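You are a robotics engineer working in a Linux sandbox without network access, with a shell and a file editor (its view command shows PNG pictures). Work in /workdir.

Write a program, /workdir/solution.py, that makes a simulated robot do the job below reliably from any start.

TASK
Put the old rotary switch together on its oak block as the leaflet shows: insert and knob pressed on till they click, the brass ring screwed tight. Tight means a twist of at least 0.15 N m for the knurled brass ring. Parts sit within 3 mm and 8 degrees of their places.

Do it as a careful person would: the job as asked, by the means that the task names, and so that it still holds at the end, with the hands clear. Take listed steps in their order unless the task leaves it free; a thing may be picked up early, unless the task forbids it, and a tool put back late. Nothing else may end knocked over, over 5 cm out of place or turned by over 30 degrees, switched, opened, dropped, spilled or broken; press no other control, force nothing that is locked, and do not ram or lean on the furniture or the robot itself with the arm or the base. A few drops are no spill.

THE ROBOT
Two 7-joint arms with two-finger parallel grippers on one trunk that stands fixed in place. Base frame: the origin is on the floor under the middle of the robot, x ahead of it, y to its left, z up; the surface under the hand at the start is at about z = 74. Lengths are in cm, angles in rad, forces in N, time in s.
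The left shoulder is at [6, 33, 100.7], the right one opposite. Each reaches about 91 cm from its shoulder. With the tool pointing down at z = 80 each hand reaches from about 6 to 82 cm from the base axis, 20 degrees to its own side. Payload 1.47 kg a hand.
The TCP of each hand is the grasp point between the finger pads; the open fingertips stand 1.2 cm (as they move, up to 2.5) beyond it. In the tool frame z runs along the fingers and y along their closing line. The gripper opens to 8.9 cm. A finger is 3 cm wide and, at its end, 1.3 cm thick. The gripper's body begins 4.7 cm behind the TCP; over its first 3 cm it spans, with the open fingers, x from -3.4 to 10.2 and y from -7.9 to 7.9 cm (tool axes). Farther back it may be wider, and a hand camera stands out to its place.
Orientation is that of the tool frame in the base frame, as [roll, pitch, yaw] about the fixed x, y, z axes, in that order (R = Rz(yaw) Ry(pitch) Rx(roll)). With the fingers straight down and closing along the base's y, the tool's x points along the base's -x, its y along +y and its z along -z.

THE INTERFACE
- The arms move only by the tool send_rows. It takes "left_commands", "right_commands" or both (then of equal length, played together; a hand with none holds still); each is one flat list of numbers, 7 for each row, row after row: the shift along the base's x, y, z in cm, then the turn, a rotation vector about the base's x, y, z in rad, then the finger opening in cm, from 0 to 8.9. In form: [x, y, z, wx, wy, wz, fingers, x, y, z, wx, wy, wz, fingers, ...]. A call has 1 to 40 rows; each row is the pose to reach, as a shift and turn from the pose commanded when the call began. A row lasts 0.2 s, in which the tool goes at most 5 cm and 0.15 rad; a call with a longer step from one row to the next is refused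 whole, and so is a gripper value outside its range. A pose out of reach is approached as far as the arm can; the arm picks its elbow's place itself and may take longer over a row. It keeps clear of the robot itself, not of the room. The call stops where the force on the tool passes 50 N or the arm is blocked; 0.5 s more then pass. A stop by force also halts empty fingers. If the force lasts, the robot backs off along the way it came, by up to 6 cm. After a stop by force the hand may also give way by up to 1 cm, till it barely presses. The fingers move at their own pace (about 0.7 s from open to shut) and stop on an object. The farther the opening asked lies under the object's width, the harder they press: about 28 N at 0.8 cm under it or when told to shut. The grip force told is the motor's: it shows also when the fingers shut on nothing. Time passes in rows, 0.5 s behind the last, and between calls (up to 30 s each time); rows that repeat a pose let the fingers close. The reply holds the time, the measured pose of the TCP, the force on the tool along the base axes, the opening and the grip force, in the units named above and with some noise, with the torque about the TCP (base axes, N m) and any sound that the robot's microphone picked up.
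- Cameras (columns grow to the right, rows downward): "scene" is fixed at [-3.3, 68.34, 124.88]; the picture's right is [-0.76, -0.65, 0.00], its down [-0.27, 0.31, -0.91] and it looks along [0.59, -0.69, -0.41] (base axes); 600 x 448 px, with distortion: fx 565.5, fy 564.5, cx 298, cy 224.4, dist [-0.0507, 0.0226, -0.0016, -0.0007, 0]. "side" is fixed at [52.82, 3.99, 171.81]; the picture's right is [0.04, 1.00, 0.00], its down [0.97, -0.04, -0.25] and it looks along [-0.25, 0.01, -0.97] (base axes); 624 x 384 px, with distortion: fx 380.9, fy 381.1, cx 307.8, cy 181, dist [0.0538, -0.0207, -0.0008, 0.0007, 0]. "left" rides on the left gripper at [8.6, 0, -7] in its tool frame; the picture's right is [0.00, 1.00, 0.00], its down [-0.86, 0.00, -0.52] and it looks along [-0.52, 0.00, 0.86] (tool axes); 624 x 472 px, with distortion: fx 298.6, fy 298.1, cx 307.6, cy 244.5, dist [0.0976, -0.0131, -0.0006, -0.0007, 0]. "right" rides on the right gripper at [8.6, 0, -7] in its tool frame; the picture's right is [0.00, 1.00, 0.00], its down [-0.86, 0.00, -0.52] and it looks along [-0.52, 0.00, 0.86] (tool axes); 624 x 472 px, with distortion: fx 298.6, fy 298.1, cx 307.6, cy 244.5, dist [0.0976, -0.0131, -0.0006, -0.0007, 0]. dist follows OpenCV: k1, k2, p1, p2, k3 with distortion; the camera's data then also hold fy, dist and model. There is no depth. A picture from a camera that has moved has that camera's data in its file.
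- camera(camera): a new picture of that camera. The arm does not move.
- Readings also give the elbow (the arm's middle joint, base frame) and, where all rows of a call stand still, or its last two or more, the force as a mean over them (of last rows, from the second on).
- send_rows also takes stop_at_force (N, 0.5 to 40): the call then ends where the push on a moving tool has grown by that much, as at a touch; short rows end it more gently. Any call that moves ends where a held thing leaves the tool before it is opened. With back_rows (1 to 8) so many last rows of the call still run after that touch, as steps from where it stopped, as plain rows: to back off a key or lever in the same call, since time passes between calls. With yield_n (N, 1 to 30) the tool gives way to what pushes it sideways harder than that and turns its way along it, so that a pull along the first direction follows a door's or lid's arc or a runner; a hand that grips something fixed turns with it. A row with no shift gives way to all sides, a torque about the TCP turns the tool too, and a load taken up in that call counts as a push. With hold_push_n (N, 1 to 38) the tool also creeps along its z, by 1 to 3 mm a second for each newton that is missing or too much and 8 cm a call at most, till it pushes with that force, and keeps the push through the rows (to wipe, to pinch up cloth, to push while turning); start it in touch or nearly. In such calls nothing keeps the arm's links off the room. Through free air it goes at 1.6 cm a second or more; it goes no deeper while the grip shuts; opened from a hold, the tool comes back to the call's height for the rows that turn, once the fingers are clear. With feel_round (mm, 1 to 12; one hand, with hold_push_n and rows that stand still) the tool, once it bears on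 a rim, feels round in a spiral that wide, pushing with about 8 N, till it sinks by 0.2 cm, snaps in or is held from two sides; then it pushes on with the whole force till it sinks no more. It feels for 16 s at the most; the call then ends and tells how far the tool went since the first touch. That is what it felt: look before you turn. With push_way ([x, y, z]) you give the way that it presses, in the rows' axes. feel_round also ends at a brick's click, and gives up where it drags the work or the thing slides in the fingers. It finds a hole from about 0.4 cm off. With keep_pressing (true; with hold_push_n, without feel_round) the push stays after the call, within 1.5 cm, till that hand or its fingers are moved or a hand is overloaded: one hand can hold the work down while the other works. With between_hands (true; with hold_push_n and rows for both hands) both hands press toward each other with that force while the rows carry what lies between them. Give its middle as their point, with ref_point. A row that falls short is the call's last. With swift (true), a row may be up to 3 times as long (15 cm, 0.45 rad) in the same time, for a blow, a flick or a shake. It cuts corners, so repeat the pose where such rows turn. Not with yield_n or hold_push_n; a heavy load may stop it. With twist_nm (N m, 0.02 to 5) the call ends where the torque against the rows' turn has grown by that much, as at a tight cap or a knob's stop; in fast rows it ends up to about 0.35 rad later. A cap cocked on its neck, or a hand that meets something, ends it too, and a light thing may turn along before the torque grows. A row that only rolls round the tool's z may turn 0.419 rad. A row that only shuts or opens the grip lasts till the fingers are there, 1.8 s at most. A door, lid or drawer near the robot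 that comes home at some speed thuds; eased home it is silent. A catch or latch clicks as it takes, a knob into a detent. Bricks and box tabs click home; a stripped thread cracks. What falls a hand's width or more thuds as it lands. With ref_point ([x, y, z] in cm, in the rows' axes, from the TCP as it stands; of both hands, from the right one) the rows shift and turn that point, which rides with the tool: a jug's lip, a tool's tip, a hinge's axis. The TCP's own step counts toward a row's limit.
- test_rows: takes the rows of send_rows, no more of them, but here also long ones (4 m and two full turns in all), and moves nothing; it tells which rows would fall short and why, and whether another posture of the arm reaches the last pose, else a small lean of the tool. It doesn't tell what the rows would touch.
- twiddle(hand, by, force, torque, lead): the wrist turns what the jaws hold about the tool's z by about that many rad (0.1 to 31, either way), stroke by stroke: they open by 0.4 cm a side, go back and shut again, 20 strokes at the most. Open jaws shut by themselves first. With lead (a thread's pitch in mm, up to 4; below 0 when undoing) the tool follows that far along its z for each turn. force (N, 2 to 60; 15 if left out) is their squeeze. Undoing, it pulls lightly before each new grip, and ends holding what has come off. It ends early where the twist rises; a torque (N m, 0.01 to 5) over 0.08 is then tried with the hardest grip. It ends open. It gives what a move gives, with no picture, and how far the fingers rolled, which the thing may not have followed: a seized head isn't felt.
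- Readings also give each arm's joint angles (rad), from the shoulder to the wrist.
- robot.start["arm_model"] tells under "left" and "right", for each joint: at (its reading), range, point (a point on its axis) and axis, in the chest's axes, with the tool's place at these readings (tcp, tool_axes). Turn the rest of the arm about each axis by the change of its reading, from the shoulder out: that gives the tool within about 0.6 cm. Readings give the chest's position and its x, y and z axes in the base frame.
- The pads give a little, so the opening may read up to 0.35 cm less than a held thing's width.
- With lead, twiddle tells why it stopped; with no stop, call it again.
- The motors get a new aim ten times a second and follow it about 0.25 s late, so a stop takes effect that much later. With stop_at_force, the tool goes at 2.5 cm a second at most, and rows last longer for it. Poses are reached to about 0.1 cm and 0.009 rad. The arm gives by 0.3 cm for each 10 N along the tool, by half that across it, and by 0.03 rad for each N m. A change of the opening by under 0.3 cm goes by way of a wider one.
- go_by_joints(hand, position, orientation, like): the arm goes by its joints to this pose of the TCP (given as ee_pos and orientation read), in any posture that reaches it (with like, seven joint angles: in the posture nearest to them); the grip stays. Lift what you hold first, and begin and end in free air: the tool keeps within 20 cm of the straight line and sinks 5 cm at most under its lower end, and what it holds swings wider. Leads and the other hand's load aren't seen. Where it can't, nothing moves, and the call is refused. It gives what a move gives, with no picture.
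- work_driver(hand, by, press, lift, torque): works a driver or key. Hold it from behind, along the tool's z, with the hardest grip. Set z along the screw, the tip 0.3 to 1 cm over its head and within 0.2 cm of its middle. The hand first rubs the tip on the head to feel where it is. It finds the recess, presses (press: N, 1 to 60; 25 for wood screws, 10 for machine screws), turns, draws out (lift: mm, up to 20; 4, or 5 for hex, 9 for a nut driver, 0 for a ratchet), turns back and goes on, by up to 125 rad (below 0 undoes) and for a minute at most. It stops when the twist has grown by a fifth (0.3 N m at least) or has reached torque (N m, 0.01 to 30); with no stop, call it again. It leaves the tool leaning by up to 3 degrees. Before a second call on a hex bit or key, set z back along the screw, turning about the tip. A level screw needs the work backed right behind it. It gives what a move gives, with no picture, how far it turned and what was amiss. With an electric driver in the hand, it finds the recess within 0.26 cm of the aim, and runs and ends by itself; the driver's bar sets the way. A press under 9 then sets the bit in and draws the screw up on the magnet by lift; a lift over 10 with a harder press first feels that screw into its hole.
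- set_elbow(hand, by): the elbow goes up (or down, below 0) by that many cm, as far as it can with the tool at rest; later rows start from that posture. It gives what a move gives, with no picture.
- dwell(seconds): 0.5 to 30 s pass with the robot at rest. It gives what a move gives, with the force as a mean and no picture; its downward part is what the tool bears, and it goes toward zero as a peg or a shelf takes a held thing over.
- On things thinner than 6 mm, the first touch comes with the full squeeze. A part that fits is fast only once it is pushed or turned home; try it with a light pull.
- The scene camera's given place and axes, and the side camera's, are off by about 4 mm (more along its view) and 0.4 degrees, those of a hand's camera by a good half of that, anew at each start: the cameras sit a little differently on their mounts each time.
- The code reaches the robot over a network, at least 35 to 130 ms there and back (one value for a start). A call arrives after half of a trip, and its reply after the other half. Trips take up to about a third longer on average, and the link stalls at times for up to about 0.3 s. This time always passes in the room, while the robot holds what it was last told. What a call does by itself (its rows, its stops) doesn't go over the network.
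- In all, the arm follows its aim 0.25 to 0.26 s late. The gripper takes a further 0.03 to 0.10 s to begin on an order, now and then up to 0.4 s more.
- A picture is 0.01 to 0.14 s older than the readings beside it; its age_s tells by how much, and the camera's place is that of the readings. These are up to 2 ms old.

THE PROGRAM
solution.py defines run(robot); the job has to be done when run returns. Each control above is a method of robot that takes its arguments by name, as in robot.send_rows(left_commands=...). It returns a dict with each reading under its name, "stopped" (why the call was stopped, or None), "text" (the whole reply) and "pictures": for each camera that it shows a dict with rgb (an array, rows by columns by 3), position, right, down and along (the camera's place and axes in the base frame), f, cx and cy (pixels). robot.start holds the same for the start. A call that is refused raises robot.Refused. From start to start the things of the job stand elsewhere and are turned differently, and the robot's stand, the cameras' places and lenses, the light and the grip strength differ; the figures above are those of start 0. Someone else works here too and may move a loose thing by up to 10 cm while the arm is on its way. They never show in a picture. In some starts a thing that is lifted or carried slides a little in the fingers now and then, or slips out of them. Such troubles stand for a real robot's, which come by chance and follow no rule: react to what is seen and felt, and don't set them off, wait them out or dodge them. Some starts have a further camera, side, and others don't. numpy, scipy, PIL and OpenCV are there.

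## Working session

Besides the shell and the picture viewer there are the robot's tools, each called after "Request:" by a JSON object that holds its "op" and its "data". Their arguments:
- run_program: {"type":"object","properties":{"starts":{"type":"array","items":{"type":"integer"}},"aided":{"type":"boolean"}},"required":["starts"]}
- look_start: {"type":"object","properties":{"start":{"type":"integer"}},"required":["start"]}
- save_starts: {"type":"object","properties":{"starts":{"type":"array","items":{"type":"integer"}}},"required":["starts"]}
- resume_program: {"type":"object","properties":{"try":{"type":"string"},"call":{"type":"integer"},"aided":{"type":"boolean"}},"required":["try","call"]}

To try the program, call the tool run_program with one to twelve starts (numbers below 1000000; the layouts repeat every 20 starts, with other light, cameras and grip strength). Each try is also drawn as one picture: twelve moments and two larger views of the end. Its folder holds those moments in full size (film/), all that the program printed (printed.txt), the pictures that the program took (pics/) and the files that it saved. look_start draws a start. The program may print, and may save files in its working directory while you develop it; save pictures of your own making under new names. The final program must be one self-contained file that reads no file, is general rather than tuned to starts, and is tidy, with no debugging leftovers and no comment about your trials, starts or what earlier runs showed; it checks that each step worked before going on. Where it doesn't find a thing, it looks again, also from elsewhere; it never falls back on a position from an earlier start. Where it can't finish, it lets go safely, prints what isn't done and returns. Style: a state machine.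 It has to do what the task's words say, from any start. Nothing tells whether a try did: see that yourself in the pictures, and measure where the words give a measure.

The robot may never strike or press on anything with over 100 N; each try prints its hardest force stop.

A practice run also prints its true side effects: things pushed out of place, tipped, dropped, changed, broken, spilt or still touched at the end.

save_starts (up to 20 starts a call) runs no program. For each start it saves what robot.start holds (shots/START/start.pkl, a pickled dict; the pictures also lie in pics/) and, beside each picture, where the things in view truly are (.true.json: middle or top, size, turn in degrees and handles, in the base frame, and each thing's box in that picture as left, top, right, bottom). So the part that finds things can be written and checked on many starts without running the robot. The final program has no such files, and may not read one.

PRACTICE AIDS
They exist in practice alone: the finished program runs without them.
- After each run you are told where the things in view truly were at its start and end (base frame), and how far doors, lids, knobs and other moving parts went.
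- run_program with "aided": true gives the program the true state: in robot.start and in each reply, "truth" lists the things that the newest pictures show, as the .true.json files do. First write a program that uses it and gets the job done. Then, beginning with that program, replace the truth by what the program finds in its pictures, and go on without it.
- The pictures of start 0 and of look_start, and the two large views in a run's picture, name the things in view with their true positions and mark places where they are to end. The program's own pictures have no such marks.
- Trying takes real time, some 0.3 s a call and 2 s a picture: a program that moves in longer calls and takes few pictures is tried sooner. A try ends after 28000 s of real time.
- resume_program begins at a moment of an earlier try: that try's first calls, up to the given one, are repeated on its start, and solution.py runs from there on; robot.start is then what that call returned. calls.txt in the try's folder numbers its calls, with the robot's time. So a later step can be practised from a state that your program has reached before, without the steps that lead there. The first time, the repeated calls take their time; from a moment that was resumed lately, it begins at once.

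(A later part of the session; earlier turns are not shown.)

```bash
cd /workdir && cat src/e_job.py; cat dev.py; cat mk.sh build.sh; cat sl.py
```

```text
# ---------------------------------------------------------------- the job

HOVER = 9.2
TRIES = 14

PITCH = 0.1
FREE_TURNS = 5.75
STROKE = 4.2
HOLD_DOWN = 22
TIGHT, AMPLY_TIGHT, FIRM = 0.17, 0.2, 0.27


class State(Enum):
    SURVEY = auto()
    LOCATE = auto()
    CALIBRATE = auto()
    GRASP = auto()
    HAND_OVER = auto()
    ALIGN = auto()
    SEAT = auto()
    INSPECT = auto()
    SCREW = auto()
    TIGHTEN = auto()
    CHECK = auto()
    RECOVER = auto()
    STOP = auto()


class Job:
    """The state machine: each state is a method that does a step, checks it and returns the next state."""

    def __init__(self, robot):
        self.robot, self.scene, self.sounds = robot, Scene(), Counter()
        self.hands = [Hand(robot, name, self.scene, self.sounds) for name in ("left", "right")]
        self.hand = None
        self.steps = ["insert", "cover", "ring", "screw", "knob", "check"]
        self.setbacks = Counter()
        self.held, self.released = None, False
        self.turns, self.ring_heights, self.proofs = 0.0, [], []

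    def run(self):
        state = State.SURVEY
        while state is not State.STOP:
            try:
                state = getattr(self, state.name.lower())()
            except (Setback, self.robot.Refused) as reason:
                print(f"{self.step}, {state.name.lower()}: {reason}")
                self.setbacks[self.step] += 1
                state = State.RECOVER if self.setbacks[self.step] < TRIES else State.STOP
        self.let_go()
        print("Not done: " + ", ".join(self.steps) if self.steps else "The switch is put together.")

    @property
    def step(self):
        return self.steps[0]

    @property
    def clicks(self):
        return self.sounds["snap"] - self.sounds["pop"]

    @property
    def block(self):
        return self.scene.bodies["block"]

    def advance(self):
        self.steps.pop(0)
        self.released = False
        return State.LOCATE if self.steps else State.STOP

    # -- finding things

    def survey(self):
        for hand in self.hands:
            self.take_stock(View(self.robot.start["pictures"][hand.name], hand, hand.pose, hand.opening))
        for hand in self.hands:
            hand.travel(hand.parking)
            self.take_stock(hand.look())
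        return State.LOCATE

    def take_stock(self, view):
        self.scene.note_table(view)
        for name in sorted(self.scene.missing):
            self.scene.search(view, name)

    def use(self, hand):
        if self.hand not in (None, hand):
            self.hand.travel(self.hand.parking)
        self.hand = hand

    def sight(self, name):
        """Measure a thing in a new picture, wherever it is in it."""
        view = self.hand.look()
        if not (self.scene.follow(view, name) or self.scene.search(view, name)):
            self.scene.missing.add(name)
            raise Setback(f"the {name} is not in sight")
        return view

    def lookouts(self, name):
        """Hands and poses to look from: at the thing's last place first, then all over the table."""
        spots = [(40, 0), (40, -28), (40, 28), (58, -25), (58, 25), (28, 0)]
        if name in self.scene.bodies:
            spots.insert(0, self.scene.bodies[name].p[:2])
        for wrists in ((2.5, -2.5), (1.2, -1.2, 0.0)):
            for spot in (np.r_[spot, TABLE] for spot in spots):
                hands = [self.hand] if self.held else \
                    sorted(self.hands, key=lambda hand: hand.distance(spot) - 15 * (hand is self.hand))
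                for wrist in wrists:
                    poses = [(hand, hand.viewing(spot, wrist, 0, 44)) for hand in hands]
                    yield from [(hand, pose) for hand, pose in poses
                                if hand.reaches(pose) and self.scene.headroom(pose, hand.opening) > 1][:1]

    def find(self, name):
        lookouts = self.lookouts(name)
        while name in self.scene.missing:
            hand, pose = next(lookouts, (None, None))
            if hand is None:
                self.setbacks[self.step] += TRIES // 3
                raise Setback(f"the {name} is nowhere to be seen")
            self.use(hand)
            hand.travel(pose)
            self.take_stock(hand.look())

    def within_reach(self, hand, p):
        return hand.reaches(hand.posed([*p[:2], CRUISE + 2], 0.0))

    def locate(self):
        """Make sure of the things for this step, and choose the hand."""
        needed = ["block"] + [self.step] * (self.step in PARTS and not self.released and not self.held)
        for name in needed:
            self.find(name)
        if not self.held:
            places = [self.scene.bodies[name].p for name in needed]
            coming = [self.block.p] + [pose.p for pose in self.scene.present.values()]
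            self.use(max(self.hands, key=lambda hand: ([self.within_reach(hand, p) for p in reversed(places)],
                                                       hand.calibrated, -max(map(hand.distance, coming)))))
        if not self.within_reach(self.hand, self.block.p):
            if not self.held and len(needed) == 1:
                raise Setback("the block is out of reach")
            return State.HAND_OVER if self.held else State.GRASP
        if not self.hand.calibrated and not self.held:
            return State.CALIBRATE
        if self.step not in PARTS:
            return State[self.step.upper()]
        return State.INSPECT if self.released else State.ALIGN if self.held else State.GRASP

    def calibrate(self):
        """Find how the camera sits on the gripper, from pictures of the block taken from several sides."""
        hand, views = self.hand, []
        for wrist, lean in ((2.5, 0), (1.5, 0.35), (0.5, 0), (1.2, -0.25)):
            poses = [hand.viewing(self.block([1.5, 0, 2]), side * wrist, lean, distance)
                     for side in (hand.side, -hand.side) for distance in (21, 25)]
            poses = [pose for pose in poses if hand.reaches(pose) and self.scene.clearance(pose, hand.opening) > 1]
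            if poses:
                hand.travel(poses[0])
                views.append(hand.look())
                self.scene.follow(views[-1], "block") or self.scene.search(views[-1], "block")
        mount = hand.mount
        bodies, quality = fit(views, self.scene.stack, self.scene.present, 1.0, calibrate=True)
        if quality < 0.85:
            hand.mount = mount
            self.scene.missing.add("block")
            raise Setback("the pictures of the block disagree")
        self.scene.bodies.update(bodies)
        hand.calibrated = True
        return State.LOCATE

    # -- moving the parts

    def best_pose(self, p, yaws, opening, but):
        """Of the tool poses with these yaws at a place, the one with room for the hand and an easy wrist."""
        hand = self.hand
        poses = [pose for pose in (pointing_down(p, yaw) for yaw in yaws) if hand.reaches(pose)]
        if not poses:
            raise Setback("out of reach")
        return max(poses, key=lambda pose: min(2.0, self.scene.clearance(pose, opening, but))
                   - 0.2 * abs(abs(hand.wrist(pose)) - 1.9))

    def grasp_pose(self):
        part, body = PARTS[self.step], self.scene.bodies[self.step]
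        turns = {"insert": np.pi / 2 + np.linspace(-0.6, 0.6, 5), "knob": [0.0]}.get(self.step, np.arange(0, np.pi, 0.2))
        yaws = np.add.outer([body.yaw, body.yaw + np.pi], turns).ravel()
        return self.best_pose(body.p + UP * (part.tip + fingertip(part.width)), yaws, part.width + 2, [self.step])

    def grasp(self):
        hand, name, part, bodies = self.hand, self.step, PARTS[self.step], self.scene.bodies
        hand.grip(part.width + 2)
        for _ in range(3):
            goal, expected = self.grasp_pose(), bodies[name]
            hand.travel(goal.at_height(max(goal.p[2] + 6, CRUISE + 2)))
            self.sight(name)
            shift, turn = bodies[name].p - expected.p, wrap(bodies[name].yaw - expected.yaw, np.pi) * part.keyed
            if np.linalg.norm(shift) < 1.5 and abs(turn) < 0.3:
                break
        else:
            raise Setback(f"the {name} does not keep still")
        goal = pointing_down(goal.p + shift, goal.yaw + turn)
        hand.move(goal.at_height(max(goal.p[2] + 3, CRUISE - 3)))
        if hand.move(goal, 0.5, stop_at_force=4):
            raise Setback("the fingers met something")
        hand.settle(goal, 0.1)
        if not self.scene.follow(hand.look(), name, 0.4):
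            raise Setback(f"the {name} is not between the fingers")
        hand.grip(part.width - 1.5)
        if not hand.holds(part.width):
            raise Setback(f"the fingers did not close on the {name}")
        self.held = hand.pose.inverse() @ bodies[name]
        self.held.p[1] = 0
        self.scene.missing.add(name)
        self.measure_held(hand.look(), (0,))
        hand.rise(hand.aim.p[2] + 1.5, 0.5)
        hand.rise(CRUISE)
        return State.LOCATE

    def measure_held(self, view, slides=(0, 0.4, 0.8, 1.2)):
        """Measure the part in the fingers, where it may have slid down."""
        name, tool, best = self.step, view.tool, 0.4
        if not self.hand.holds(PARTS[name].width):
            raise Setback(f"the {name} has left the fingers")
        guesses = [tool @ self.held.shifted(UP * slide) for slide in slides]
        for guess in guesses:
            bodies, quality = fit([view], [name], {name: guess}, 0.25, IN_HAND, tool.R)
            if quality > best + 0.03:
                best, self.held = quality, tool.inverse() @ bodies[name]

    def carrying(self, foot, yaw):
        """The tool pose with this yaw that brings the held part's foot to a place."""
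        tool = pointing_down([0, 0, 0], yaw)
        return tool.shifted(foot - tool(self.held.p))

    def set_down(self, hands):
        """Put the held part on a free spot of the table that these hands reach."""
        hand, name = self.hand, self.step
        spots = [np.r_[x, y, TABLE] for x in range(32, 56, 4) for y in range(-32, 33, 4)]
        poses = [hand.posed(spot + UP * self.held.p[2], 2.0 * hand.side) for spot in spots
                 if all(self.within_reach(other, spot) for other in hands)]
        goal = max(poses, key=lambda pose: min(4, self.scene.clearance(pose, 8.9), self.scene.clearance(pose, 0))
                   - 0.02 * np.linalg.norm(pose.p - hand.aim.p))
        hand.travel(goal.at_height(CRUISE))
        if not hand.move(goal.shifted(-0.5 * UP), 0.3, stop_at_force=3) or hand.pose.p[2] > goal.p[2] + 1.2:
            raise Setback(f"found no footing for the {name}")
        hand.grip(PARTS[name].width + 2)
        self.scene.bodies[name], self.held = upright([*goal(self.held.p)[:2], TABLE], (goal @ self.held).yaw), None
        self.scene.missing.discard(name)
        hand.rise(CRUISE)

    def hand_over(self):
        """This hand does not reach the block: leave the part to the other one."""
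        self.set_down(self.hands)
        return State.LOCATE

    def turn_to_fit(self):
        return wrap(self.block.yaw - (self.hand.pose @ self.held).yaw, np.pi) * PARTS[self.step].keyed

    def align(self):
        """Bring the part just over its place, measuring it and the block in the same pictures."""
        hand, part, axis = self.hand, PARTS[self.step], self.block.p
        yaws = hand.pose.yaw + self.turn_to_fit() + np.arange(0, 2 * np.pi, np.pi if part.keyed else 0.2)
        yaw = self.best_pose(axis + UP * (part.rest + self.held.p[2]), yaws, part.width + 1.5, self.scene.stack).yaw
        hand.travel(self.carrying(axis + UP * HOVER, yaw))
        hand.move(self.carrying(axis + UP * min(HOVER, part.entry + 3), yaw))
        for within in (0.3, 0.06):
            view = hand.look()
            self.measure_held(view)
            if not self.scene.follow(view, "block", carried={self.step: hand.pose @ self.held}):
                self.scene.missing.add("block")
                raise Setback("the block is not under the hand")
            goal = self.carrying(self.block.p + UP * (part.entry + 0.5), hand.pose.yaw + self.turn_to_fit())
            hand.move(goal, 1.5)
            hand.settle(goal, within)
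        return State.SEAT

    def seat(self):
        """Lower the part till it bears, and press a keyed one till it clicks."""
        hand, name, part = self.hand, self.step, PARTS[self.step]
        home, snaps = TABLE + part.rest + self.held.p[2], self.sounds["snap"]
        touched = hand.move(hand.aim.at_height(home - 0.5), 0.15, stop_at_force=4)
        if not touched or hand.pose.p[2] > home + 0.45:
            raise Setback(f"the {name} did not go on")
        for _ in range(8 * part.keyed):
            if self.sounds["snap"] == snaps and hand.push < 22:
                hand.move(hand.aim.shifted(-0.15 * UP), 0.1)
        if part.keyed and self.sounds["snap"] == snaps:
            raise Setback(f"the {name} did not click")
        hand.grip(part.width + 1.6)
        self.held, self.released = None, True
        self.scene.put_on(name, part.rest)
        return State.INSPECT

    def look_at_switch(self, wrist):
        hand = self.hand
        yaws = hand.bearing(self.block.p) + np.pi + wrist + np.array([0, -0.5, 0.5, np.pi])
        hand.travel(self.best_pose(self.block.p + UP * 14, yaws, hand.opening, ()))
        return self.sight("block")

    def inspect(self):
        """See that the part sits where it should; if not, it is loose again."""
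        name, part, scene = self.step, PARTS[self.step], self.scene
        if self.hand.aim.p[2] < CRUISE - 0.5:
            self.hand.rise(CRUISE + 1)
            view = self.sight("block")
        else:
            view = self.look_at_switch(self.setbacks[name] % 4 - 1.5)
        seen = scene.search_stack(view, name)
        found = self.block.inverse() @ scene.bodies[name]
        if seen and found.p[2] < part.rest + 0.25 and not (part.keyed and abs(wrap(found.yaw, np.pi)) > 0.12):
            scene.put_on(name, part.rest)
            return self.advance()
        if seen or scene.search(view, name):
            self.released = False
            scene.stack.remove(name)
        raise Setback(f"the {name} is not seen in its place")

    # -- the ring

    def grip_ring(self, wrist):
        """Close the fingers round the ring, clear of the cover, with the wrist at this angle."""
        hand, scene, ring = self.hand, self.scene, PARTS["ring"]
        height = TABLE + ring.seat + 0.45 + fingertip(ring.width)
        if hand.asked != ring.width + 1.3:
            hand.grip(ring.width + 1.3)
        if np.linalg.norm(self.block.at_height(height).p - hand.aim.p) < 1:
            hand.roll(wrist - hand.wrist(hand.aim))
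        else:
            hand.travel(hand.posed(self.block.at_height(CRUISE).p, wrist))
            self.sight("block")
            if np.linalg.norm((self.block.p - hand.aim.p)[:2]) > 1:
                raise Setback("the block has moved")
            if hand.move(hand.posed(self.block.at_height(height).p, wrist), 0.5, stop_at_force=4):
                raise Setback("the fingers met something")
        view = hand.look()
        found = scene.follow(view, "block")
        bodies, quality = fit([view], ["ring"], scene.present, 0.2, STACKED)
        if not found or quality < 0.5:
            raise Setback("the ring is not between the fingers")
        self.ring_heights.append(bodies["ring"].p[2] - TABLE)
        scene.put_on("ring", np.clip(self.ring_heights[-1], ring.seat, ring.rest))
        goal = hand.posed(self.block.at_height(height).p, wrist)
        hand.move(goal)
        hand.settle(goal, 0.1)
        hand.grip(0)
        if not hand.holds(ring.width):
            raise Setback("the fingers did not close on the ring")

    def screw(self):
        """Run the ring down by one long, light stroke. Only turns by which it was seen to sink are counted."""
        hand = self.hand
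        if self.turns > FREE_TURNS - 0.1:
            return State.TIGHTEN
        if len(self.ring_heights) > 25:
            raise Setback("the ring does not run down")
        self.grip_ring(STROKE / 2)
        self.turns = min(self.turns, (self.ring_heights[0] - self.ring_heights[-1]) / PITCH + 0.7)
        hand.roll(-min(STROKE, (FREE_TURNS - self.turns) * 2 * np.pi), 0.35, hold_push_n=3, twist_nm=0.1)
        self.turns += (STROKE / 2 - hand.wrist(hand.pose)) / (2 * np.pi)
        hand.grip(PARTS["ring"].width + 1.3)
        return State.SCREW

    def tighten(self):
        """One slow stroke, pushing down so that the block stays put.

        Under the push the fingers soon slide onto the cover and rub on it. So a stroke goes on to a firm twist, and
        only the twist at its beginning counts as proof that the ring is tight.
        """
        hand, twists = self.hand, [0.0]
        if len(self.proofs) > 8:
            raise Setback("the ring does not get tight")
        self.grip_ring(STROKE / 2 - 0.2 * (len(self.proofs) % 4))
        hand.press(HOLD_DOWN)
        proof = 0.0
        while len(twists) < 32 and np.mean(twists[-2:]) < FIRM and sum(t > AMPLY_TIGHT for t in twists) < 7:
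            hand.roll(-0.1 if len(twists) > 3 else -0.06, 0.06, hold_push_n=HOLD_DOWN)
            twists.append(hand.twist)
            if len(twists) <= 5:
                proof = max(proof, hand.twist)
        self.proofs.append(proof)
        hand.press(1)
        hand.grip(PARTS["ring"].width + 1.3)
        hand.rise(CRUISE)
        if max(self.proofs) < (AMPLY_TIGHT if len(self.proofs) < 4 else TIGHT):
            return State.TIGHTEN
        self.scene.put_on("ring", PARTS["ring"].seat)
        self.sight("block")
        return self.advance()

    def check(self):
        """If insert or knob was heard to come loose again, press on the knob till both have clicked."""
        hand = self.hand
        if self.clicks < 2 and self.setbacks[self.step] < 3:
            self.look_at_switch(1.5)
            top = self.block.p + UP * (PARTS["knob"].seat + 2.5 + fingertip(0))
            goal = self.best_pose(top, self.block.yaw + np.array([-0.5, 0.5]) * np.pi, 0, self.scene.stack)
            hand.grip(0)
            hand.travel(goal.at_height(CRUISE + 1))
            if hand.move(goal.shifted(-0.5 * UP), 0.15, stop_at_force=4):
                hand.press(12 + 6 * self.setbacks[self.step])
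            hand.rise(CRUISE + 1)
            if self.clicks < 2:
                raise Setback("no click was heard")
        return self.advance()

    # -- when things go wrong

    def recover(self):
        """Get back into free air, and see what has become of the part."""
        hand = self.hand
        if hand is None:
            return State.SURVEY
        if self.held and not hand.holds(PARTS[self.step].width):
            self.scene.bodies[self.step], self.held = (hand.pose @ self.held).at_height(TABLE), None
        if not self.held:
            hand.grip(min(hand.opening + 1.5, 8.9))
        hand.rise(CRUISE + 1)
        if not self.held and not self.released and self.step in PARTS:
            self.scene.missing.add(self.step)
            hand.rise(CRUISE + 6)
            view = hand.look()
            self.scene.search_stack(view, self.step) or self.scene.search(view, self.step)
        return State.LOCATE

    def let_go(self):
        """Put down what is held and take the hand away."""
        for _ in range(3 if self.hand else 0):
            try:
                self.hand.rise(CRUISE)
                if self.held and self.hand.holds(PARTS[self.step].width):
                    self.set_down([self.hand])
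                self.hand.travel(self.hand.parking)
                return
            except (Setback, self.robot.Refused) as reason:
                print(f"letting go: {reason}")


def run(robot):
    Job(robot).run()


# ======== dev logging
import pickle,sys,builtins,time,traceback
_LOG=open('log.txt','w',buffering=1)
def log(*a):builtins.print(*a,file=_LOG)
def print(*a):builtins.print(*a);log('!!',*a)
NAMES={'oak switch block':'block','porcelain switch insert':'insert','round switch cover':'cover','knurled brass ring':'ring','cream wing knob':'knob'}
Pose.__repr__=lambda s:f"<{np.round(s.p,2).tolist()} {np.degrees(s.yaw):.1f}>"
def true_poses(r):
    o={}
    for t in r.get('truth') or []:
        if t['name'] in NAMES:
            n=NAMES[t['name']];a=np.radians(t['yaw']);c=np.array(t['centre'],float);c[2]=t['foot_top_z'][0]
            if n=='block': c[:2]-=4.3*np.array([np.cos(a),np.sin(a)])
            o[n]=upright(c,a);o[n].tl=t['tilt']
    return o
JOB=[None];NPIC=[0]
def who():
    f=sys._getframe(2);o=[]
    while f and len(o)<2:
        if f.f_code.co_name not in('send','note','_note','_look','look','run','_st','<listcomp>','<genexpr>','<lambda>'):o.append(f.f_code.co_name)
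        f=f.f_back
    return '<'.join(o)
def show(tag,H):
    r=H.reading;J=JOB[0]
    extra=[l.split(';')[0] for l in r['text'].split('\n') if not l.startswith(('left_','right_','chest','time','left joints','right joints'))]
    T=true_poses(r);tr=''
    st=J.steps[0] if J.steps else ''
    for n in ['block']+(['insert','ring'] if st=='screw' else [st]):
        if n in T:
            q=T[n];tr+=f" {n}={np.round(q.p,2).tolist()}/{np.degrees(q.yaw):.0f}/{q.tl}"
            if n==st and np.linalg.norm(q.p-H.pose.p)<7:tr+=f" inhand={np.round(H.pose.inverse()(q.p),2).tolist()}"
    p=H.pose
    log(f"  [{r['time']:.0f}] {H.name[0]} {tag} {np.round(p.p,2).tolist()} y{np.degrees(p.yaw):.0f} F{H.read('contact_force').tolist()} Tz{H.read('wrist_torque')[2]} o{H.opening} E{np.round(H.read('elbow')).astype(int).tolist()} j{H.read('joint angles')[6]:.1f}{tr}",'|' if extra else '',*extra)
_n0,_v0,_a0,_j0,_m0,_fit0=Hand.note,View.__init__,Scene.accept,Job.__init__,Job.measure_held,fit
def _note(H,reply):
    w=who()
    try:return _n0(H,reply)
    finally:show(w,H)
def _view(v,picture,H,tool,opening):
    _v0(v,picture,H,tool,opening);tag=f'v{NPIC[0]:03d}';NPIC[0]+=1;J=JOB[0]
    pickle.dump(dict(jpg=None,rgb=picture['rgb'],f=v.f[0],fy=v.f[1],cx=v.centre[0],cy=v.centre[1],dist=v.dist,tool=(tool.p,tool.R),mount=(H.mount.p,H.mount.R),opening=opening,hand=H.name,truth=H.reading.get('truth'),who=who(),
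        bodies={k:(b.p,b.R) for k,b in J.scene.bodies.items()},stack=list(J.scene.stack),missing=set(J.scene.missing),held=J.held and (J.held.p,J.held.R),step=J.steps[0]),open(tag+'.pkl','wb'))
    log('  LOOK',tag,who())
def _accept(S,name,results,least):
    ok=_a0(S,name,results,least);T=true_poses(JOB[0].hand.reading if JOB[0].hand else JOB[0].robot.start)
    e=f" err={np.round(S.bodies[name].p-T[name].p,2).tolist()}/{np.degrees(wrap(S.bodies[name].yaw-T[name].yaw,np.pi)):.0f}" if ok and name in T else ''
    log('  SEE',sys._getframe(1).f_code.co_name,name,ok,sorted((round(s,2) for s,_ in results),reverse=True)[:3],S.bodies[name] if ok else '',e);return ok
def _held(J,*a):
    _m0(J,*a);log('  HELD',J.held)
def fit(views,names,bodies,*a,**k):
    m=views[0].hand.mount if views else None
    b,q=_fit0(views,names,bodies,*a,**k);c=sys._getframe(1).f_code.co_name
    if c!='judge':log('  FIT',c,names[0],round(q,2),b[names[0]],*([np.round((m.inverse()@views[0].hand.mount).p,2),len(views)] if k.get('calibrate') else []))
    return b,q
def _init(J,robot):_j0(J,robot);JOB[0]=J
Hand.note,View.__init__,Scene.accept,Job.__init__,Job.measure_held=_note,_view,_accept,_init,_held
def _wrapstate(n):
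    f=getattr(Job,n)
    def _st(J):
        log('==',n.upper(),J.steps[0],f'clicks {J.clicks} turns {J.turns:.2f}');return f(J)
    setattr(Job,n,_st)
for _s in State:
    if hasattr(Job,_s.name.lower()):_wrapstate(_s.name.lower())
_run0=run
def run(robot):
    t=time.time()
    try:_run0(robot)
    except Exception:print(traceback.format_exc()[-1200:])
    J=JOB[0];print('sounds',dict(J.sounds),'real',round(time.time()-t),'sim',max(h.reading['time'] for h in J.hands),'pics',NPIC[0])
TRIES=8
#!/bin/bash
cd /workdir; ./build.sh; cat sol.py dev.py $@ > solution.py; python -m py_compile solution.py
#!/bin/bash
cat src/[a-e]_*.py > sol.py
import sys,re,os
run,a,b=sys.argv[1:4];drop=sys.argv[4].split(',') if len(sys.argv)>4 else []
f=f'runs/{run}/log.txt'
if not os.path.exists(f):f=f'runs/{run}/printed.txt'
on=False
for l in open(f):
    if not on and re.search(a,l):on=True
    elif on and re.search(b,l):break
    if not on:continue
    l=l.strip().replace('<run','').replace(', ',',');l=re.sub(r'\.0(?=[],])','',l);l=re.sub(r' +',' ',l)
    l=re.sub(r'stopped in row (\d+) \(\w+ hand\): the (\w+).*',r'STOP\1:\2',l)
    if 'E' in drop:l=re.sub(r' E\[[^]]*\] j\S+','',l)
    if 'b' in drop:l=re.sub(r'block=\[[^]]*\]/(\S+)/\S+',r'b\1',l)
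    if 'h' in drop:l=re.sub(r' inhand=\S+','',l)
    if 't' in drop:l=re.sub(r'^\[\d+\] ','',l)
    if 'z' in drop:l=re.sub(r'(\w)\w+=\[[^,]*,[^,]*,([^]]*)\]',r'\1\2',l)
    if 'p' in drop:l=re.sub(r'\[[-\d.]+,[-\d.]+,([\d.]+)\] y',r'z\1 y',l)
    if 'LOOK' in l and 'L' in drop:continue
    print(l[:260])
```

```bash
cd /workdir && head -60 runs/020_start8/log.txt | cut -c1-250
```

```text
== SURVEY insert clicks 0 turns 0.00
  LOOK v000 survey<<module>
  SEE search block False [0.08, 0.07]  
  SEE search cover True [0.9] <[46.3, 1.26, 74.0] -4.1>  err=[-0.3, 0.06, -0.0]/40
  SEE search insert True [0.96] <[38.0, 13.68, 74.0] 17.7>  err=[-0.3, -0.12, -0.0]/-1
  SEE search knob True [1.0, 1.0, 0.51] <[38.49, 0.24, 74.0] 67.3>  err=[-0.21, 0.04, -0.0]/1
  SEE search ring True [0.79, 0.78, 0.42] <[56.97, 21.5, 74.0] -13.4>  err=[-0.43, -0.1, 0.0]/19
  LOOK v001 survey<<module>
  SEE search block True [0.99, 0.47] <[36.09, -22.86, 74.0] 51.9>  err=[-0.16, 0.13, 0.0]/-0
  [10] l swing<travel [37.87, 22.97, 103.74] y60 F[0.9, 0.4, 0.1] Tz-0.02 o8.87 E[-3, 36, 129] j-1.8 block=[36.25, -22.99, 74.0]/52/0 insert=[38.3, 13.8, 74.0]/-161/0 
  [11] l swing<travel [31.94, 30.97, 104.41] y124 F[0.2, 0.2, -0.2] Tz-0.06 o8.87 E[-10, 34, 125] j-0.9 block=[36.25, -22.99, 74.0]/52/0 insert=[38.3, 13.8, 74.0]/-161/0 
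  [13] l swing<travel [25.96, 39.06, 104.97] y-163 F[-0.9, -0.2, -0.4] Tz-0.01 o8.87 E[-14, 27, 122] j0.0 block=[36.25, -22.99, 74.0]/52/0 insert=[38.3, 13.8, 74.0]/-161/0 
  LOOK v002 survey<<module>
  [15] r swing<travel [36.42, -26.4, 103.22] y-61 F[0.0, 0.2, -0.3] Tz0.0 o8.9 E[-5, -36, 128] j-1.9 block=[36.25, -22.99, 74.0]/52/0 insert=[38.3, 13.8, 74.0]/-161/0 
  [17] r swing<travel [31.25, -32.69, 104.12] y-126 F[-0.1, 0.1, -0.1] Tz0.0 o8.9 E[-12, -34, 125] j-0.9 block=[36.25, -22.99, 74.0]/52/0 insert=[38.3, 13.8, 74.0]/-161/0 
  [19] r swing<travel [25.98, -39.0, 105.0] y163 F[-0.6, 0.3, 0.8] Tz0.02 o8.9 E[-14, -27, 122] j0.0 block=[36.25, -22.99, 74.0]/52/0 insert=[38.3, 13.8, 74.0]/-161/0 
  LOOK v003 survey<<module>
== LOCATE insert clicks 0 turns 0.00
== CALIBRATE insert clicks 0 turns 0.00
  [21] l swing<travel [28.27, 27.29, 101.42] y-166 F[-0.4, 1.1, 0.1] Tz-0.01 o8.87 E[-13, 37, 123] j0.5 block=[36.25, -22.99, 74.0]/52/0 insert=[38.3, 13.8, 74.0]/-161/0 
  [22] l swing<travel [30.52, 15.61, 97.84] y-159 F[-1.0, 0.6, -0.5] Tz-0.02 o8.87 E[-4, 40, 128] j1.0 block=[36.25, -22.99, 74.0]/52/0 insert=[38.3, 13.8, 74.0]/-161/0 
  [24] l swing<travel [32.71, 3.89, 94.25] y-142 F[-0.5, 0.3, -0.4] Tz0.0 o8.87 E[5, 34, 130] j1.5 block=[36.25, -22.99, 74.0]/52/0 insert=[38.3, 13.8, 74.0]/-161/0 
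  [25] l swing<travel [34.99, -7.81, 90.63] y-121 F[0.0, 0.3, -0.7] Tz0.02 o8.87 E[12, 25, 129] j2.0 block=[36.25, -22.99, 74.0]/52/0 insert=[38.3, 13.8, 74.0]/-161/0 
  [27] l swing<travel [37.27, -19.44, 87.07] y-97 F[0.0, 0.5, 0.1] Tz0.02 o8.87 E[16, 16, 122] j2.5 block=[36.25, -22.99, 74.0]/52/0 insert=[38.3, 13.8, 74.0]/-161/0 
  LOOK v004 calibrate<<module>
  SEE follow block True [0.96] <[36.16, -22.8, 74.0] 52.0>  err=[-0.1, 0.19, 0.0]/0
!! insert, calibrate: it found no way there; nothing moved
== RECOVER insert clicks 0 turns 0.00
  [28] l grip<recover [37.25, -19.42, 87.1] y-97 F[-1.0, 0.2, 0.0] Tz0.0 o8.87 E[16, 16, 123] j2.5 block=[36.25, -22.99, 74.0]/52/0 insert=[38.3, 13.8, 74.0]/-161/0 
  [29] l move<rise [37.37, -19.37, 91.95] y-97 F[0.5, -0.4, -0.3] Tz-0.01 o8.87 E[16, 16, 123] j2.5 block=[36.25, -22.99, 74.0]/52/0 insert=[38.3, 13.8, 74.0]/-161/0 
  LOOK v005 recover<<module>
  SEE search_stack insert False [0.17, 0.17, 0.17]  
  SEE search insert False [0.09, 0.0, 0.0]  
== LOCATE insert clicks 0 turns 0.00
  [33] l swing<travel [36.17, -7.9, 95.17] y-96 F[-0.6, 0.3, -0.4] Tz0.0 o8.87 E[11, 25, 129] j2.4 block=[36.25, -22.99, 74.0]/52/0 insert=[38.3, 13.8, 74.0]/-161/0 
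  [34] l swing<travel [35.0, 3.68, 98.4] y-92 F[0.3, 0.2, -0.3] Tz0.01 o8.87 E[6, 33, 131] j2.3 block=[36.25, -22.99, 74.0]/52/0 insert=[38.3, 13.8, 74.0]/-161/0 
  [35] l swing<travel [33.79, 15.23, 101.59] y-83 F[0.5, 0.6, 0.5] Tz-0.04 o8.87 E[-2, 39, 129] j2.3 block=[36.25, -22.99, 74.0]/52/0 insert=[38.3, 13.8, 74.0]/-161/0 
  [36] l swing<travel [32.64, 26.77, 104.79] y-68 F[-0.5, -0.3, -0.5] Tz0.02 o8.87 E[-9, 37, 126] j2.2 block=[36.25, -22.99, 74.0]/52/0 insert=[38.3, 13.8, 74.0]/-161/0 
  LOOK v006 find<locate
  SEE search insert True [0.93] <[38.0, 14.13, 74.0] 20.3>  err=[-0.3, 0.33, -0.0]/1
== CALIBRATE insert clicks 0 turns 0.00
  [39] l swing<travel [33.78, 15.25, 100.3] y-83 F[-0.2, -0.8, -0.7] Tz0.0 o8.87 E[-3, 37, 129] j2.2 block=[36.25, -22.99, 74.0]/52/0 insert=[38.3, 13.8, 74.0]/-161/0 
  [40] l swing<travel [34.98, 3.66, 95.9] y-91 F[-0.1, -0.5, 0.5] Tz-0.01 o8.87 E[5, 33, 130] j2.3 block=[36.25, -22.99, 74.0]/52/0 insert=[38.3, 13.8, 74.0]/-161/0 
  [42] l swing<travel [36.1, -7.81, 91.46] y-96 F[0.6, -0.7, 1.0] Tz0.01 o8.87 E[12, 25, 129] j2.4 block=[36.25, -22.99, 74.0]/52/0 insert=[38.3, 13.8, 74.0]/-161/0 
  [43] l swing<travel [37.32, -19.4, 87.12] y-97 F[0.3, -0.1, -0.9] Tz0.0 o8.87 E[16, 16, 123] j2.5 block=[36.25, -22.99, 74.0]/52/0 insert=[38.3, 13.8, 74.0]/-161/0 
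  LOOK v007 calibrate<<module>
  SEE follow block True [0.96] <[36.17, -22.81, 74.0] 52.0>  err=[-0.09, 0.18, 0.0]/-0
!! insert, calibrate: it found no way there; nothing moved
== RECOVER insert clicks 0 turns 0.00
  [45] l grip<recover [37.33, -19.37, 87.14] y-97 F[1.0, 0.3, 0.4] Tz-0.01 o8.87 E[16, 16, 123] j2.5 block=[36.25, -22.99, 74.0]/52/0 insert=[38.3, 13.8, 74.0]/-161/0 
  [46] l move<rise [37.22, -19.32, 91.83] y-97 F[0.7, -0.1, 0.2] Tz-0.02 o8.87 E[16, 17, 124] j2.5 block=[36.25, -22.99, 74.0]/52/0 insert=[38.3, 13.8, 74.0]/-161/0 
  LOOK v008 recover<<module>
  SEE search_stack insert False [0.17, 0.17, 0.17]  
  SEE search insert False [0.11, 0.0, 0.0]  
== LOCATE insert clicks 0 turns 0.00
  [49] l swing<travel [36.14, -7.81, 95.1] y-96 F[-0.3, -0.2, -0.6] Tz0.01 o8.87 E[11, 26, 129] j2.4 block=[36.25, -22.99, 74.0]/52/0 insert=[38.3, 13.8, 74.0]/-161/0 
  [50] l swing<travel [34.95, 3.89, 98.29] y-92 F[-1.0, 1.0, -0.1] Tz0.01 o8.87 E[5, 34, 130] j2.3 block=[36.25, -22.99, 74.0]/52/0 insert=[38.3, 13.8, 74.0]/-161/0 
  [51] l swing<travel [33.67, 15.52, 101.62] y-83 F[-0.8, -0.6, -1.0] Tz0.01 o8.87 E[-3, 38, 129] j2.2 block=[36.25, -22.99, 74.0]/52/0 insert=[38.3, 13.8, 74.0]/-161/0 
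  [53] l swing<travel [32.53, 27.15, 104.76] y-67 F[0.6, 0.2, -0.3] Tz-0.04 o8.87 E[-9, 37, 126] j2.2 block=[36.25, -22.99, 74.0]/52/0 insert=[38.3, 13.8, 74.0]/-161/0 
  LOOK v009 find<locate
```

```bash
cd /workdir && for r in runs/019* runs/020*; do echo $r; grep -n "heard" $r/log.txt | sed -e 's/E\[[^]]*\]//' | cut -c1-260; done
```

```text
runs/019_start1
79:  [67] r move<seat [38.7, -1.82, 78.63] y95 F[-0.6, -0.8, 3.2] Tz0.01 o4.59  j2.2 block=[38.74, -1.82, 74.0]/-29/0 insert=[38.7, -1.9, 76.0]/-29/0 inhand=[0.08, 0.01, 2.63] | heard: snap
400:  [394] r move<seat [38.49, -1.75, 83.22] y-3 F[-0.5, -0.4, 0.2] Tz0.01 o0.99  j-2.3 block=[38.5, -1.75, 74.0]/-2/0 knob=[38.5, -1.8, 79.7]/177/0 inhand=[-0.01, -0.04, 3.52] | heard: snap stopped in row 14 (right hand): the force on the tool changed by as 
414:!! sounds {'heard': 2, 'snap': 2} real 476 sim 403.8 pics 48
runs/020_start14
239:  [130] r move<seat [30.48, -40.16, 78.69] y-88 F[-0.8, -0.3, -1.0] Tz0.03 o4.57  j-1.9 block=[30.5, -40.18, 74.0]/1/0 insert=[30.5, -40.1, 76.0]/2/0 inhand=[0.05, 0.02, 2.69] | heard: snap stopped in row 13 (right hand): the force on the tool changed by a
529:  [408] r move<seat [30.58, -40.2, 83.26] y173 F[0.4, 0.8, -1.2] Tz-0.03 o0.98  j-0.2 block=[30.53, -40.18, 74.0]/-7/0 knob=[30.5, -40.2, 79.7]/-7/0 inhand=[-0.08, 0.02, 3.56] | heard: snap, pop stopped in row 12 (right hand): the force on the tool changed
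546:!! check, check: no click was heard
559:!! check, check: no click was heard
572:!! check, check: no click was heard
580:!! sounds {'heard': 2, 'snap': 2, 'pop': 1} real 561 sim 453.6 pics 61
runs/020_start3
85:  [77] l move<seat [47.15, -6.11, 78.67] y-103 F[-0.6, 0.2, -1.3] Tz-0.06 o4.56  j2.1 block=[47.23, -6.06, 74.0]/-14/0 insert=[47.2, -6.1, 76.0]/-14/0 inhand=[0.03, 0.04, 2.67] | heard: snap stopped in row 13 (left hand): the force on the tool changed by as
239:  [225] l roll<screw [47.18, -5.91, 81.55] y16 F[-0.4, 0.6, 2.0] Tz-0.01 o2.61  j-1.8 block=[47.15, -5.89, 74.0]/-15/0 insert=[47.2, -5.9, 76.0]/-16/0 ring=[47.2, -5.9, 79.0]/-107/0 | heard: pop
248:  [236] l roll<screw [47.11, -5.89, 81.57] y16 F[-1.8, -0.5, 2.7] Tz-0.01 o2.59  j-1.8 block=[47.15, -5.89, 74.0]/-15/0 insert=[47.2, -5.9, 76.0]/-17/0 ring=[47.2, -5.9, 78.9]/12/0 | heard: snap
378:  [375] l move<seat [46.84, -5.51, 83.33] y-23 F[0.4, -0.2, -0.2] Tz0.04 o1.02  j-2.8 block=[46.91, -5.59, 74.0]/-22/0 knob=[46.9, -5.5, 79.7]/157/0 inhand=[-0.06, 0.03, 3.63] | heard: snap, pop stopped in row 15 (left hand): the force on the tool changed 
397:!! check, check: no click was heard
410:!! check, check: no click was heard
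424:!! check, check: no click was heard
436:!! sounds {'heard': 4, 'snap': 3, 'pop': 2} real 484 sim 432.7 pics 49
runs/020_start8
runs/020_start9
77:  [62] l move<seat [56.29, 6.96, 78.61] y165 F[-1.0, 1.1, 3.8] Tz0.0 o4.56  j0.2 block=[56.45, 6.92, 74.0]/-139/0 insert=[56.4, 6.9, 76.0]/41/0 inhand=[0.12, 0.03, 2.61] | heard: snap
193:  [153] l roll<screw [56.5, 6.84, 81.58] y32 F[1.3, 0.3, 4.0] Tz0.0 o2.53  j-1.8 block=[56.45, 6.82, 74.0]/-139/0 insert=[56.5, 6.8, 76.0]/39/0 ring=[56.5, 6.8, 79.2]/-18/0 | heard: pop
238:  [208] l roll<screw [56.41, 6.9, 81.46] y32 F[-1.6, 0.0, 4.2] Tz-0.02 o2.57  j-1.8 block=[56.39, 6.86, 74.0]/-140/0 insert=[56.4, 6.9, 76.0]/39/0 ring=[56.4, 6.9, 78.9]/-139/0 | heard: snap
365:  [340] l move<seat [55.87, 6.71, 83.19] y34 F[0.2, 0.0, 0.6] Tz0.0 o0.99  j-2.1 block=[55.82, 6.77, 74.0]/-145/0 knob=[55.9, 6.7, 79.7]/-146/0 inhand=[-0.01, -0.03, 3.49] | heard: snap stopped in row 14 (left hand): the force on the tool changed by as muc
379:!! sounds {'heard': 4, 'snap': 3, 'pop': 1} real 415 sim 349.7 pics 46
```

View /workdir/start0/pics/000_scene.png

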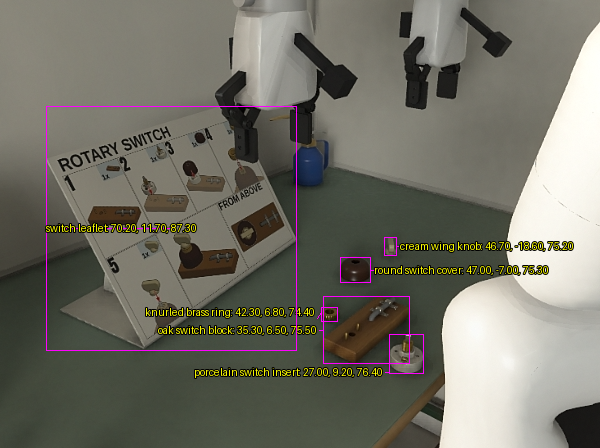

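```bash
cd /workdir && ls runs/020_start3 | head -20; grep -c . runs/020_start3/calls.txt; sed -n '215,250p' runs/020_start3/calls.txt | cut -c1-200; python sl.py 020_start3 '== ALIGN knob' '== CHECK' E
```

```text
calls.txt
film
film.png
log.txt
pics
printed.txt
solution.py
v000.pkl
v001.pkl
v002.pkl
v003.pkl
v004.pkl
v005.pkl
v006.pkl
v007.pkl
v008.pkl
v009.pkl
v010.pkl
v011.pkl
v012.pkl
264
215 355.0 s camera
216 356.7 s send_rows
217 356.9 s camera
218 358.9 s send_rows
219 360.6 s send_rows
220 363.0 s go_by_joints
221 365.4 s go_by_joints
222 366.6 s send_rows
223 366.7 s camera
224 368.7 s send_rows
225 368.8 s camera
226 370.5 s send_rows
227 371.7 s send_rows
228 375.3 s send_rows
229 376.5 s send_rows
230 377.9 s send_rows
231 378.0 s camera
232 381.5 s go_by_joints
233 384.1 s go_by_joints
234 386.8 s go_by_joints
235 386.9 s camera
236 388.7 s send_rows
237 389.6 s go_by_joints
238 394.2 s send_rows
239 395.8 s send_rows
240 397.0 s send_rows
241 398.2 s send_rows
242 399.1 s go_by_joints
243 399.2 s camera
244 401.0 s send_rows
245 401.9 s go_by_joints
246 406.4 s send_rows
247 408.1 s send_rows
248 409.3 s send_rows
249 410.5 s send_rows
250 411.7 s send_rows
== ALIGN knob clicks 1 turns 5.75
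[363] l swing<travel [42.26,-10.38,86.52] y51 F[-0.7,-0.2,-0.5] Tz0.0 o1.02 block=[47.04,-5.42,74]/-23/0 knob=[42.3,-10.4,82.9]/-129/0 inhand=[-0.01,-0.04,3.62]
[365] l swing<travel [46.91,-5.4,87.02] y-23 F[-0.9,-0.9,0.2] Tz0.01 o1.02 block=[47.04,-5.42,74]/-23/0 knob=[46.9,-5.4,83.4]/157/0 inhand=[0.02,-0.02,3.62]
[367] l move<align [46.93,-5.36,86.97] y-23 F[0,0.7,-0.2] Tz0.02 o1.02 block=[47.04,-5.42,74]/-23/0 knob=[46.9,-5.4,83.4]/157/0 inhand=[0.02,-0.05,3.57]
LOOK v043 align<<module>
FIT measure_held knob 0.9 <[46.99,-5.38,83.3] -21.9>
FIT measure_held knob 0.75 <[47.02,-5.39,83.34] -21.8>
FIT measure_held knob 0.45 <[47.14,-5.45,82.11] -22.2>
FIT measure_held knob 0.41 <[47.03,-5.41,82.27] -22.4>
HELD <[-0.05,-0,3.67] -0.8>
SEE follow block True [0.93] <[46.97,-5.48,74] -22.4> err=[-0.07,-0.06,-0]/1
[369] l move<align [46.93,-5.4,85.06] y-23 F[0.9,-0.5,0.1] Tz-0.02 o1.02 block=[47.04,-5.42,74]/-23/0 knob=[47,-5.4,81.5]/157/0 inhand=[-0.05,0.02,3.56]
LOOK v044 align<<module>
FIT measure_held knob 0.88 <[47,-5.43,81.38] -22.3>
FIT measure_held knob 0.74 <[47.05,-5.45,81.42] -21.8>
FIT measure_held knob 0.61 <[46.98,-5.42,80.46] -21.4>
FIT measure_held knob 0.5 <[47.03,-5.44,80.36] -21.5>
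HELD <[-0.06,-0,3.68] -0.9>
SEE follow block True [0.96] <[46.96,-5.48,74] -22.4> err=[-0.08,-0.06,-0]/1
[370] l move<align [46.93,-5.4,85.07] y-23 F[0.1,-0.1,-0.2] Tz-0.02 o1.02 block=[47.04,-5.42,74]/-23/0 knob=[47,-5.4,81.5]/157/0 inhand=[-0.05,0.02,3.57]
[372] l move<settle [46.93,-5.48,85.06] y-23 F[-0.2,-0.9,0.1] Tz0.0 o1.02 block=[47.04,-5.42,74]/-23/0 knob=[46.9,-5.5,81.5]/157/0 inhand=[0,-0.03,3.56]
== SEAT knob clicks 1 turns 5.75
[375] l move<seat [46.84,-5.51,83.33] y-23 F[0.4,-0.2,-0.2] Tz0.04 o1.02 block=[46.91,-5.59,74]/-22/0 knob=[46.9,-5.5,79.7]/157/0 inhand=[-0.06,0.03,3.63] | heard: snap,pop STOP15:force
[376] l grip<seat [46.94,-5.54,83.33] y-23 F[0,-0.2,1] Tz0.03 o2.6 block=[46.91,-5.59,74]/-22/0 knob=[46.8,-5.5,79.7]/157/0 inhand=[0.13,-0.02,3.63]
== INSPECT knob clicks 1 turns 5.75
[378] l move<rise [46.9,-5.47,86.93] y-23 F[-0.3,0.4,0] Tz0.0 o2.6 block=[46.91,-5.59,74]/-22/0 knob=[46.8,-5.5,79.7]/157/0
LOOK v045 sight<inspect
SEE follow block True [0.95] <[46.81,-5.54,74] -22.1> err=[-0.1,0.05,-0]/-0
SEE search_stack knob True [0.94,0.94,0.94] <[46.79,-5.52,79.74] -22.7> err=[-0.01,-0.02,0.04]/0
== LOCATE check clicks 1 turns 5.75
```

```bash
cd /workdir && python sl.py 020_start9 '== SEAT ring' '\[170\]' E,L; echo; python sl.py 020_start3 '\[21[0-9]\]' '\[24[0-9]\]' E,L
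```

```text
== SEAT ring clicks 1 turns 0.00
[138] l move<seat [56.52,6.81,82.33] y-98 F[0.3,1.1,0.5] Tz0.02 o2.52 block=[56.45,6.92,74]/-139/0 ring=[56.5,6.9,79.6]/-143/0 inhand=[0.08,-0.02,2.73] | STOP15:force
[139] l grip<seat [56.52,6.82,82.34] y-98 F[0.4,0,-0.4] Tz0.01 o4.13 block=[56.55,6.82,74]/-139/0 ring=[56.5,6.9,79.3]/-138/0 inhand=[0.1,-0.03,3.04]
== INSPECT ring clicks 1 turns 0.00
[140] l move<rise [56.53,6.92,87.07] y-98 F[0.3,-0.9,0.3] Tz-0.03 o4.13 block=[56.55,6.82,74]/-139/0 ring=[56.5,6.9,79.3]/-138/0
SEE follow block True [0.96] <[56.45,6.89,74] -138.6> err=[-0.09,0.07,0]/0
SEE search_stack ring True [1,1,0.57] <[56.45,6.93,79.36] -139.3> err=[-0.05,0.03,0.06]/-1
== LOCATE screw clicks 1 turns 0.00
== SCREW screw clicks 1 turns 0.00
[142] l grip<grip_ring [56.53,6.93,87.05] y-98 F[-0.5,0.7,0.4] Tz0.01 o3.85 block=[56.55,6.82,74]/-139/0 insert=[56.5,6.9,76]/41/0 ring=[56.5,6.9,79.3]/-138/0
[143] l swing<travel [56.42,6.9,85.97] y-87 F[0.1,-0.7,0] Tz0.02 o3.85 block=[56.55,6.82,74]/-139/0 insert=[56.5,6.9,76]/41/0 ring=[56.5,6.9,79.3]/-138/0
SEE follow block True [0.95] <[56.45,6.87,74] -138.6> err=[-0.1,0.05,0]/0
[146] l move<grip_ring [56.45,6.91,81.67] y-87 F[-0.1,0.8,0.3] Tz-0.01 o3.85 block=[56.55,6.82,74]/-139/0 insert=[56.5,6.9,76]/41/0 ring=[56.5,6.9,79.3]/-138/0
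SEE follow block True [0.93] <[56.45,6.85,74] -138.6> err=[-0.1,0.03,0]/0
FIT grip_ring ring 0.98 <[56.44,6.91,79.39] -139.9>
[148] l move<grip_ring [56.49,6.82,81.66] y-87 F[0.2,0.7,0] Tz-0.01 o3.85 block=[56.55,6.82,74]/-139/0 insert=[56.5,6.9,76]/41/0 ring=[56.5,6.9,79.3]/-138/0
[149] l grip<grip_ring [56.49,6.82,81.66] y-87 F[-0.3,-0.5,-0.2] Tz0.0 o2.53 block=[56.55,6.82,74]/-139/0 insert=[56.5,6.9,76]/41/0 ring=[56.5,6.9,79.3]/-138/0
[153] l roll<screw [56.5,6.84,81.58] y32 F[1.3,0.3,4] Tz0.0 o2.53 block=[56.45,6.82,74]/-139/0 insert=[56.5,6.8,76]/39/0 ring=[56.5,6.8,79.2]/-18/0 | heard: pop
[154] l grip<screw [56.43,6.82,81.35] y32 F[-1,0.7,0.2] Tz0.0 o3.88 block=[56.45,6.82,74]/-139/0 insert=[56.5,6.8,76]/39/0 ring=[56.5,6.8,79.2]/-18/0
== SCREW screw clicks 0 turns 0.67
[157] l roll<grip_ring [56.35,6.79,81.45] y-87 F[0.2,-0.5,-0.3] Tz0.02 o3.88 block=[56.45,6.82,74]/-139/0 insert=[56.5,6.8,76]/39/0 ring=[56.5,6.8,79.2]/-18/0
SEE follow block True [0.93] <[56.41,6.82,74] -138.8> err=[-0.03,-0,0]/0
FIT grip_ring ring 0.97 <[56.41,6.87,79.32] -140.3>
[159] l move<grip_ring [56.37,6.78,81.55] y-87 F[-0.6,0.2,-0.7] Tz0.0 o3.88 block=[56.45,6.82,74]/-139/0 insert=[56.5,6.8,76]/39/0 ring=[56.5,6.8,79.2]/-18/0
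[160] l grip<grip_ring [56.38,6.78,81.56] y-87 F[-1.2,-0.9,0.5] Tz-0.01 o2.56 block=[56.45,6.82,74]/-139/0 insert=[56.4,6.8,76]/40/0 ring=[56.4,6.8,79.2]/-18/0
[164] l roll<screw [56.43,6.76,81.48] y32 F[-1.1,0.3,1.8] Tz0.02 o2.56 block=[56.45,6.82,74]/-139/0 insert=[56.4,6.8,76]/39/0 ring=[56.4,6.8,79.2]/102/0
[165] l grip<screw [56.42,6.84,81.32] y32 F[0.6,-0.7,0.9] Tz-0.02 o3.85 block=[56.45,6.82,74]/-139/0 insert=[56.4,6.8,76]/39/0 ring=[56.4,6.8,79.2]/102/0
== SCREW screw clicks 0 turns 1.34
[168] l roll<grip_ring [56.42,6.78,81.36] y-87 F[-0.4,-0.8,-0.4] Tz0.02 o3.85 block=[56.45,6.82,74]/-139/0 insert=[56.4,6.8,76]/39/0 ring=[56.4,6.8,79.2]/102/0
SEE follow block True [0.85] <[56.39,6.84,74] -138.7> err=[-0.05,0.02,0]/0
FIT grip_ring ring 0.97 <[56.39,6.86,79.26] -140.8>

[210] l grip<grip_ring [47.1,-5.84,81.57] y-103 F[-0.5,0.1,0.6] Tz-0.01 o2.63 block=[47.15,-5.89,74]/-15/0 insert=[47.1,-5.9,76]/-15/0 ring=[47.1,-5.9,79.1]/14/0
[213] l roll<screw [47.11,-5.92,81.51] y16 F[-1.7,1,2.9] Tz0.02 o2.63 block=[47.15,-5.89,74]/-15/0 insert=[47.2,-5.9,76]/-15/0 ring=[47.2,-5.9,79]/134/0
[215] l grip<screw [47.12,-5.92,81.4] y17 F[0.4,-0.5,-0.3] Tz0.0 o3.9 block=[47.15,-5.89,74]/-15/0 insert=[47.2,-5.9,76]/-15/0 ring=[47.2,-5.9,79]/134/0
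== SCREW screw clicks 1 turns 2.68
[218] l roll<grip_ring [47.19,-5.88,81.43] y-103 F[0.9,0.1,-0.1] Tz-0.04 o3.9 block=[47.15,-5.89,74]/-15/0 insert=[47.2,-5.9,76]/-15/0 ring=[47.2,-5.9,79]/134/0
SEE follow block True [0.81] <[47.16,-5.87,74] -14.4> err=[0.01,0.01,0]/1
FIT grip_ring ring 1.0 <[47.17,-5.82,79.09] -10.0>
[220] l move<grip_ring [47.17,-5.87,81.63] y-103 F[0.3,1.3,0.4] Tz-0.03 o3.9 block=[47.15,-5.89,74]/-15/0 insert=[47.2,-5.9,76]/-15/0 ring=[47.2,-5.9,79]/134/0
[221] l grip<grip_ring [47.18,-5.88,81.64] y-103 F[0.9,-0.4,-0.2] Tz-0.02 o2.61 block=[47.15,-5.89,74]/-15/0 insert=[47.2,-5.9,76]/-15/0 ring=[47.2,-5.9,79]/134/0
[225] l roll<screw [47.18,-5.91,81.55] y16 F[-0.4,0.6,2] Tz-0.01 o2.61 block=[47.15,-5.89,74]/-15/0 insert=[47.2,-5.9,76]/-16/0 ring=[47.2,-5.9,79]/-107/0 | heard: pop
[226] l grip<screw [47.19,-5.85,81.44] y16 F[-0.7,-0.1,0.4] Tz-0.01 o3.88 block=[47.15,-5.89,74]/-15/0 insert=[47.2,-5.9,76]/-16/0 ring=[47.2,-5.9,79]/-107/0
== SCREW screw clicks 0 turns 3.34
[229] l roll<grip_ring [47.17,-5.87,81.36] y-103 F[0.2,-0.3,0.2] Tz0.0 o3.88 block=[47.15,-5.89,74]/-15/0 insert=[47.2,-5.9,76]/-16/0 ring=[47.2,-5.9,79]/-107/0
SEE follow block True [0.84] <[47.18,-5.87,74] -14.4> err=[0.03,0.02,0]/1
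FIT grip_ring ring 0.98 <[47.2,-5.82,79.02] -10.6>
[231] l move<grip_ring [47.21,-5.85,81.64] y-103 F[0.6,0,0.6] Tz-0.02 o3.88 block=[47.15,-5.89,74]/-15/0 insert=[47.2,-5.9,76]/-16/0 ring=[47.2,-5.9,79]/-107/0
[232] l grip<grip_ring [47.21,-5.85,81.64] y-103 F[0,0.4,-0.3] Tz-0.03 o2.59 block=[47.25,-5.89,74]/-15/0 insert=[47.2,-5.9,76]/-16/0 ring=[47.2,-5.9,79]/-107/0
[236] l roll<screw [47.11,-5.89,81.57] y16 F[-1.8,-0.5,2.7] Tz-0.01 o2.59 block=[47.15,-5.89,74]/-15/0 insert=[47.2,-5.9,76]/-17/0 ring=[47.2,-5.9,78.9]/12/0 | heard: snap
[237] l grip<screw [47.18,-5.85,81.49] y16 F[-0.1,-0.7,0.5] Tz0.0 o3.91 block=[47.25,-5.89,74]/-15/0 insert=[47.2,-5.9,76]/-17/0 ring=[47.2,-5.9,78.9]/12/0
== SCREW screw clicks 1 turns 4.01
```

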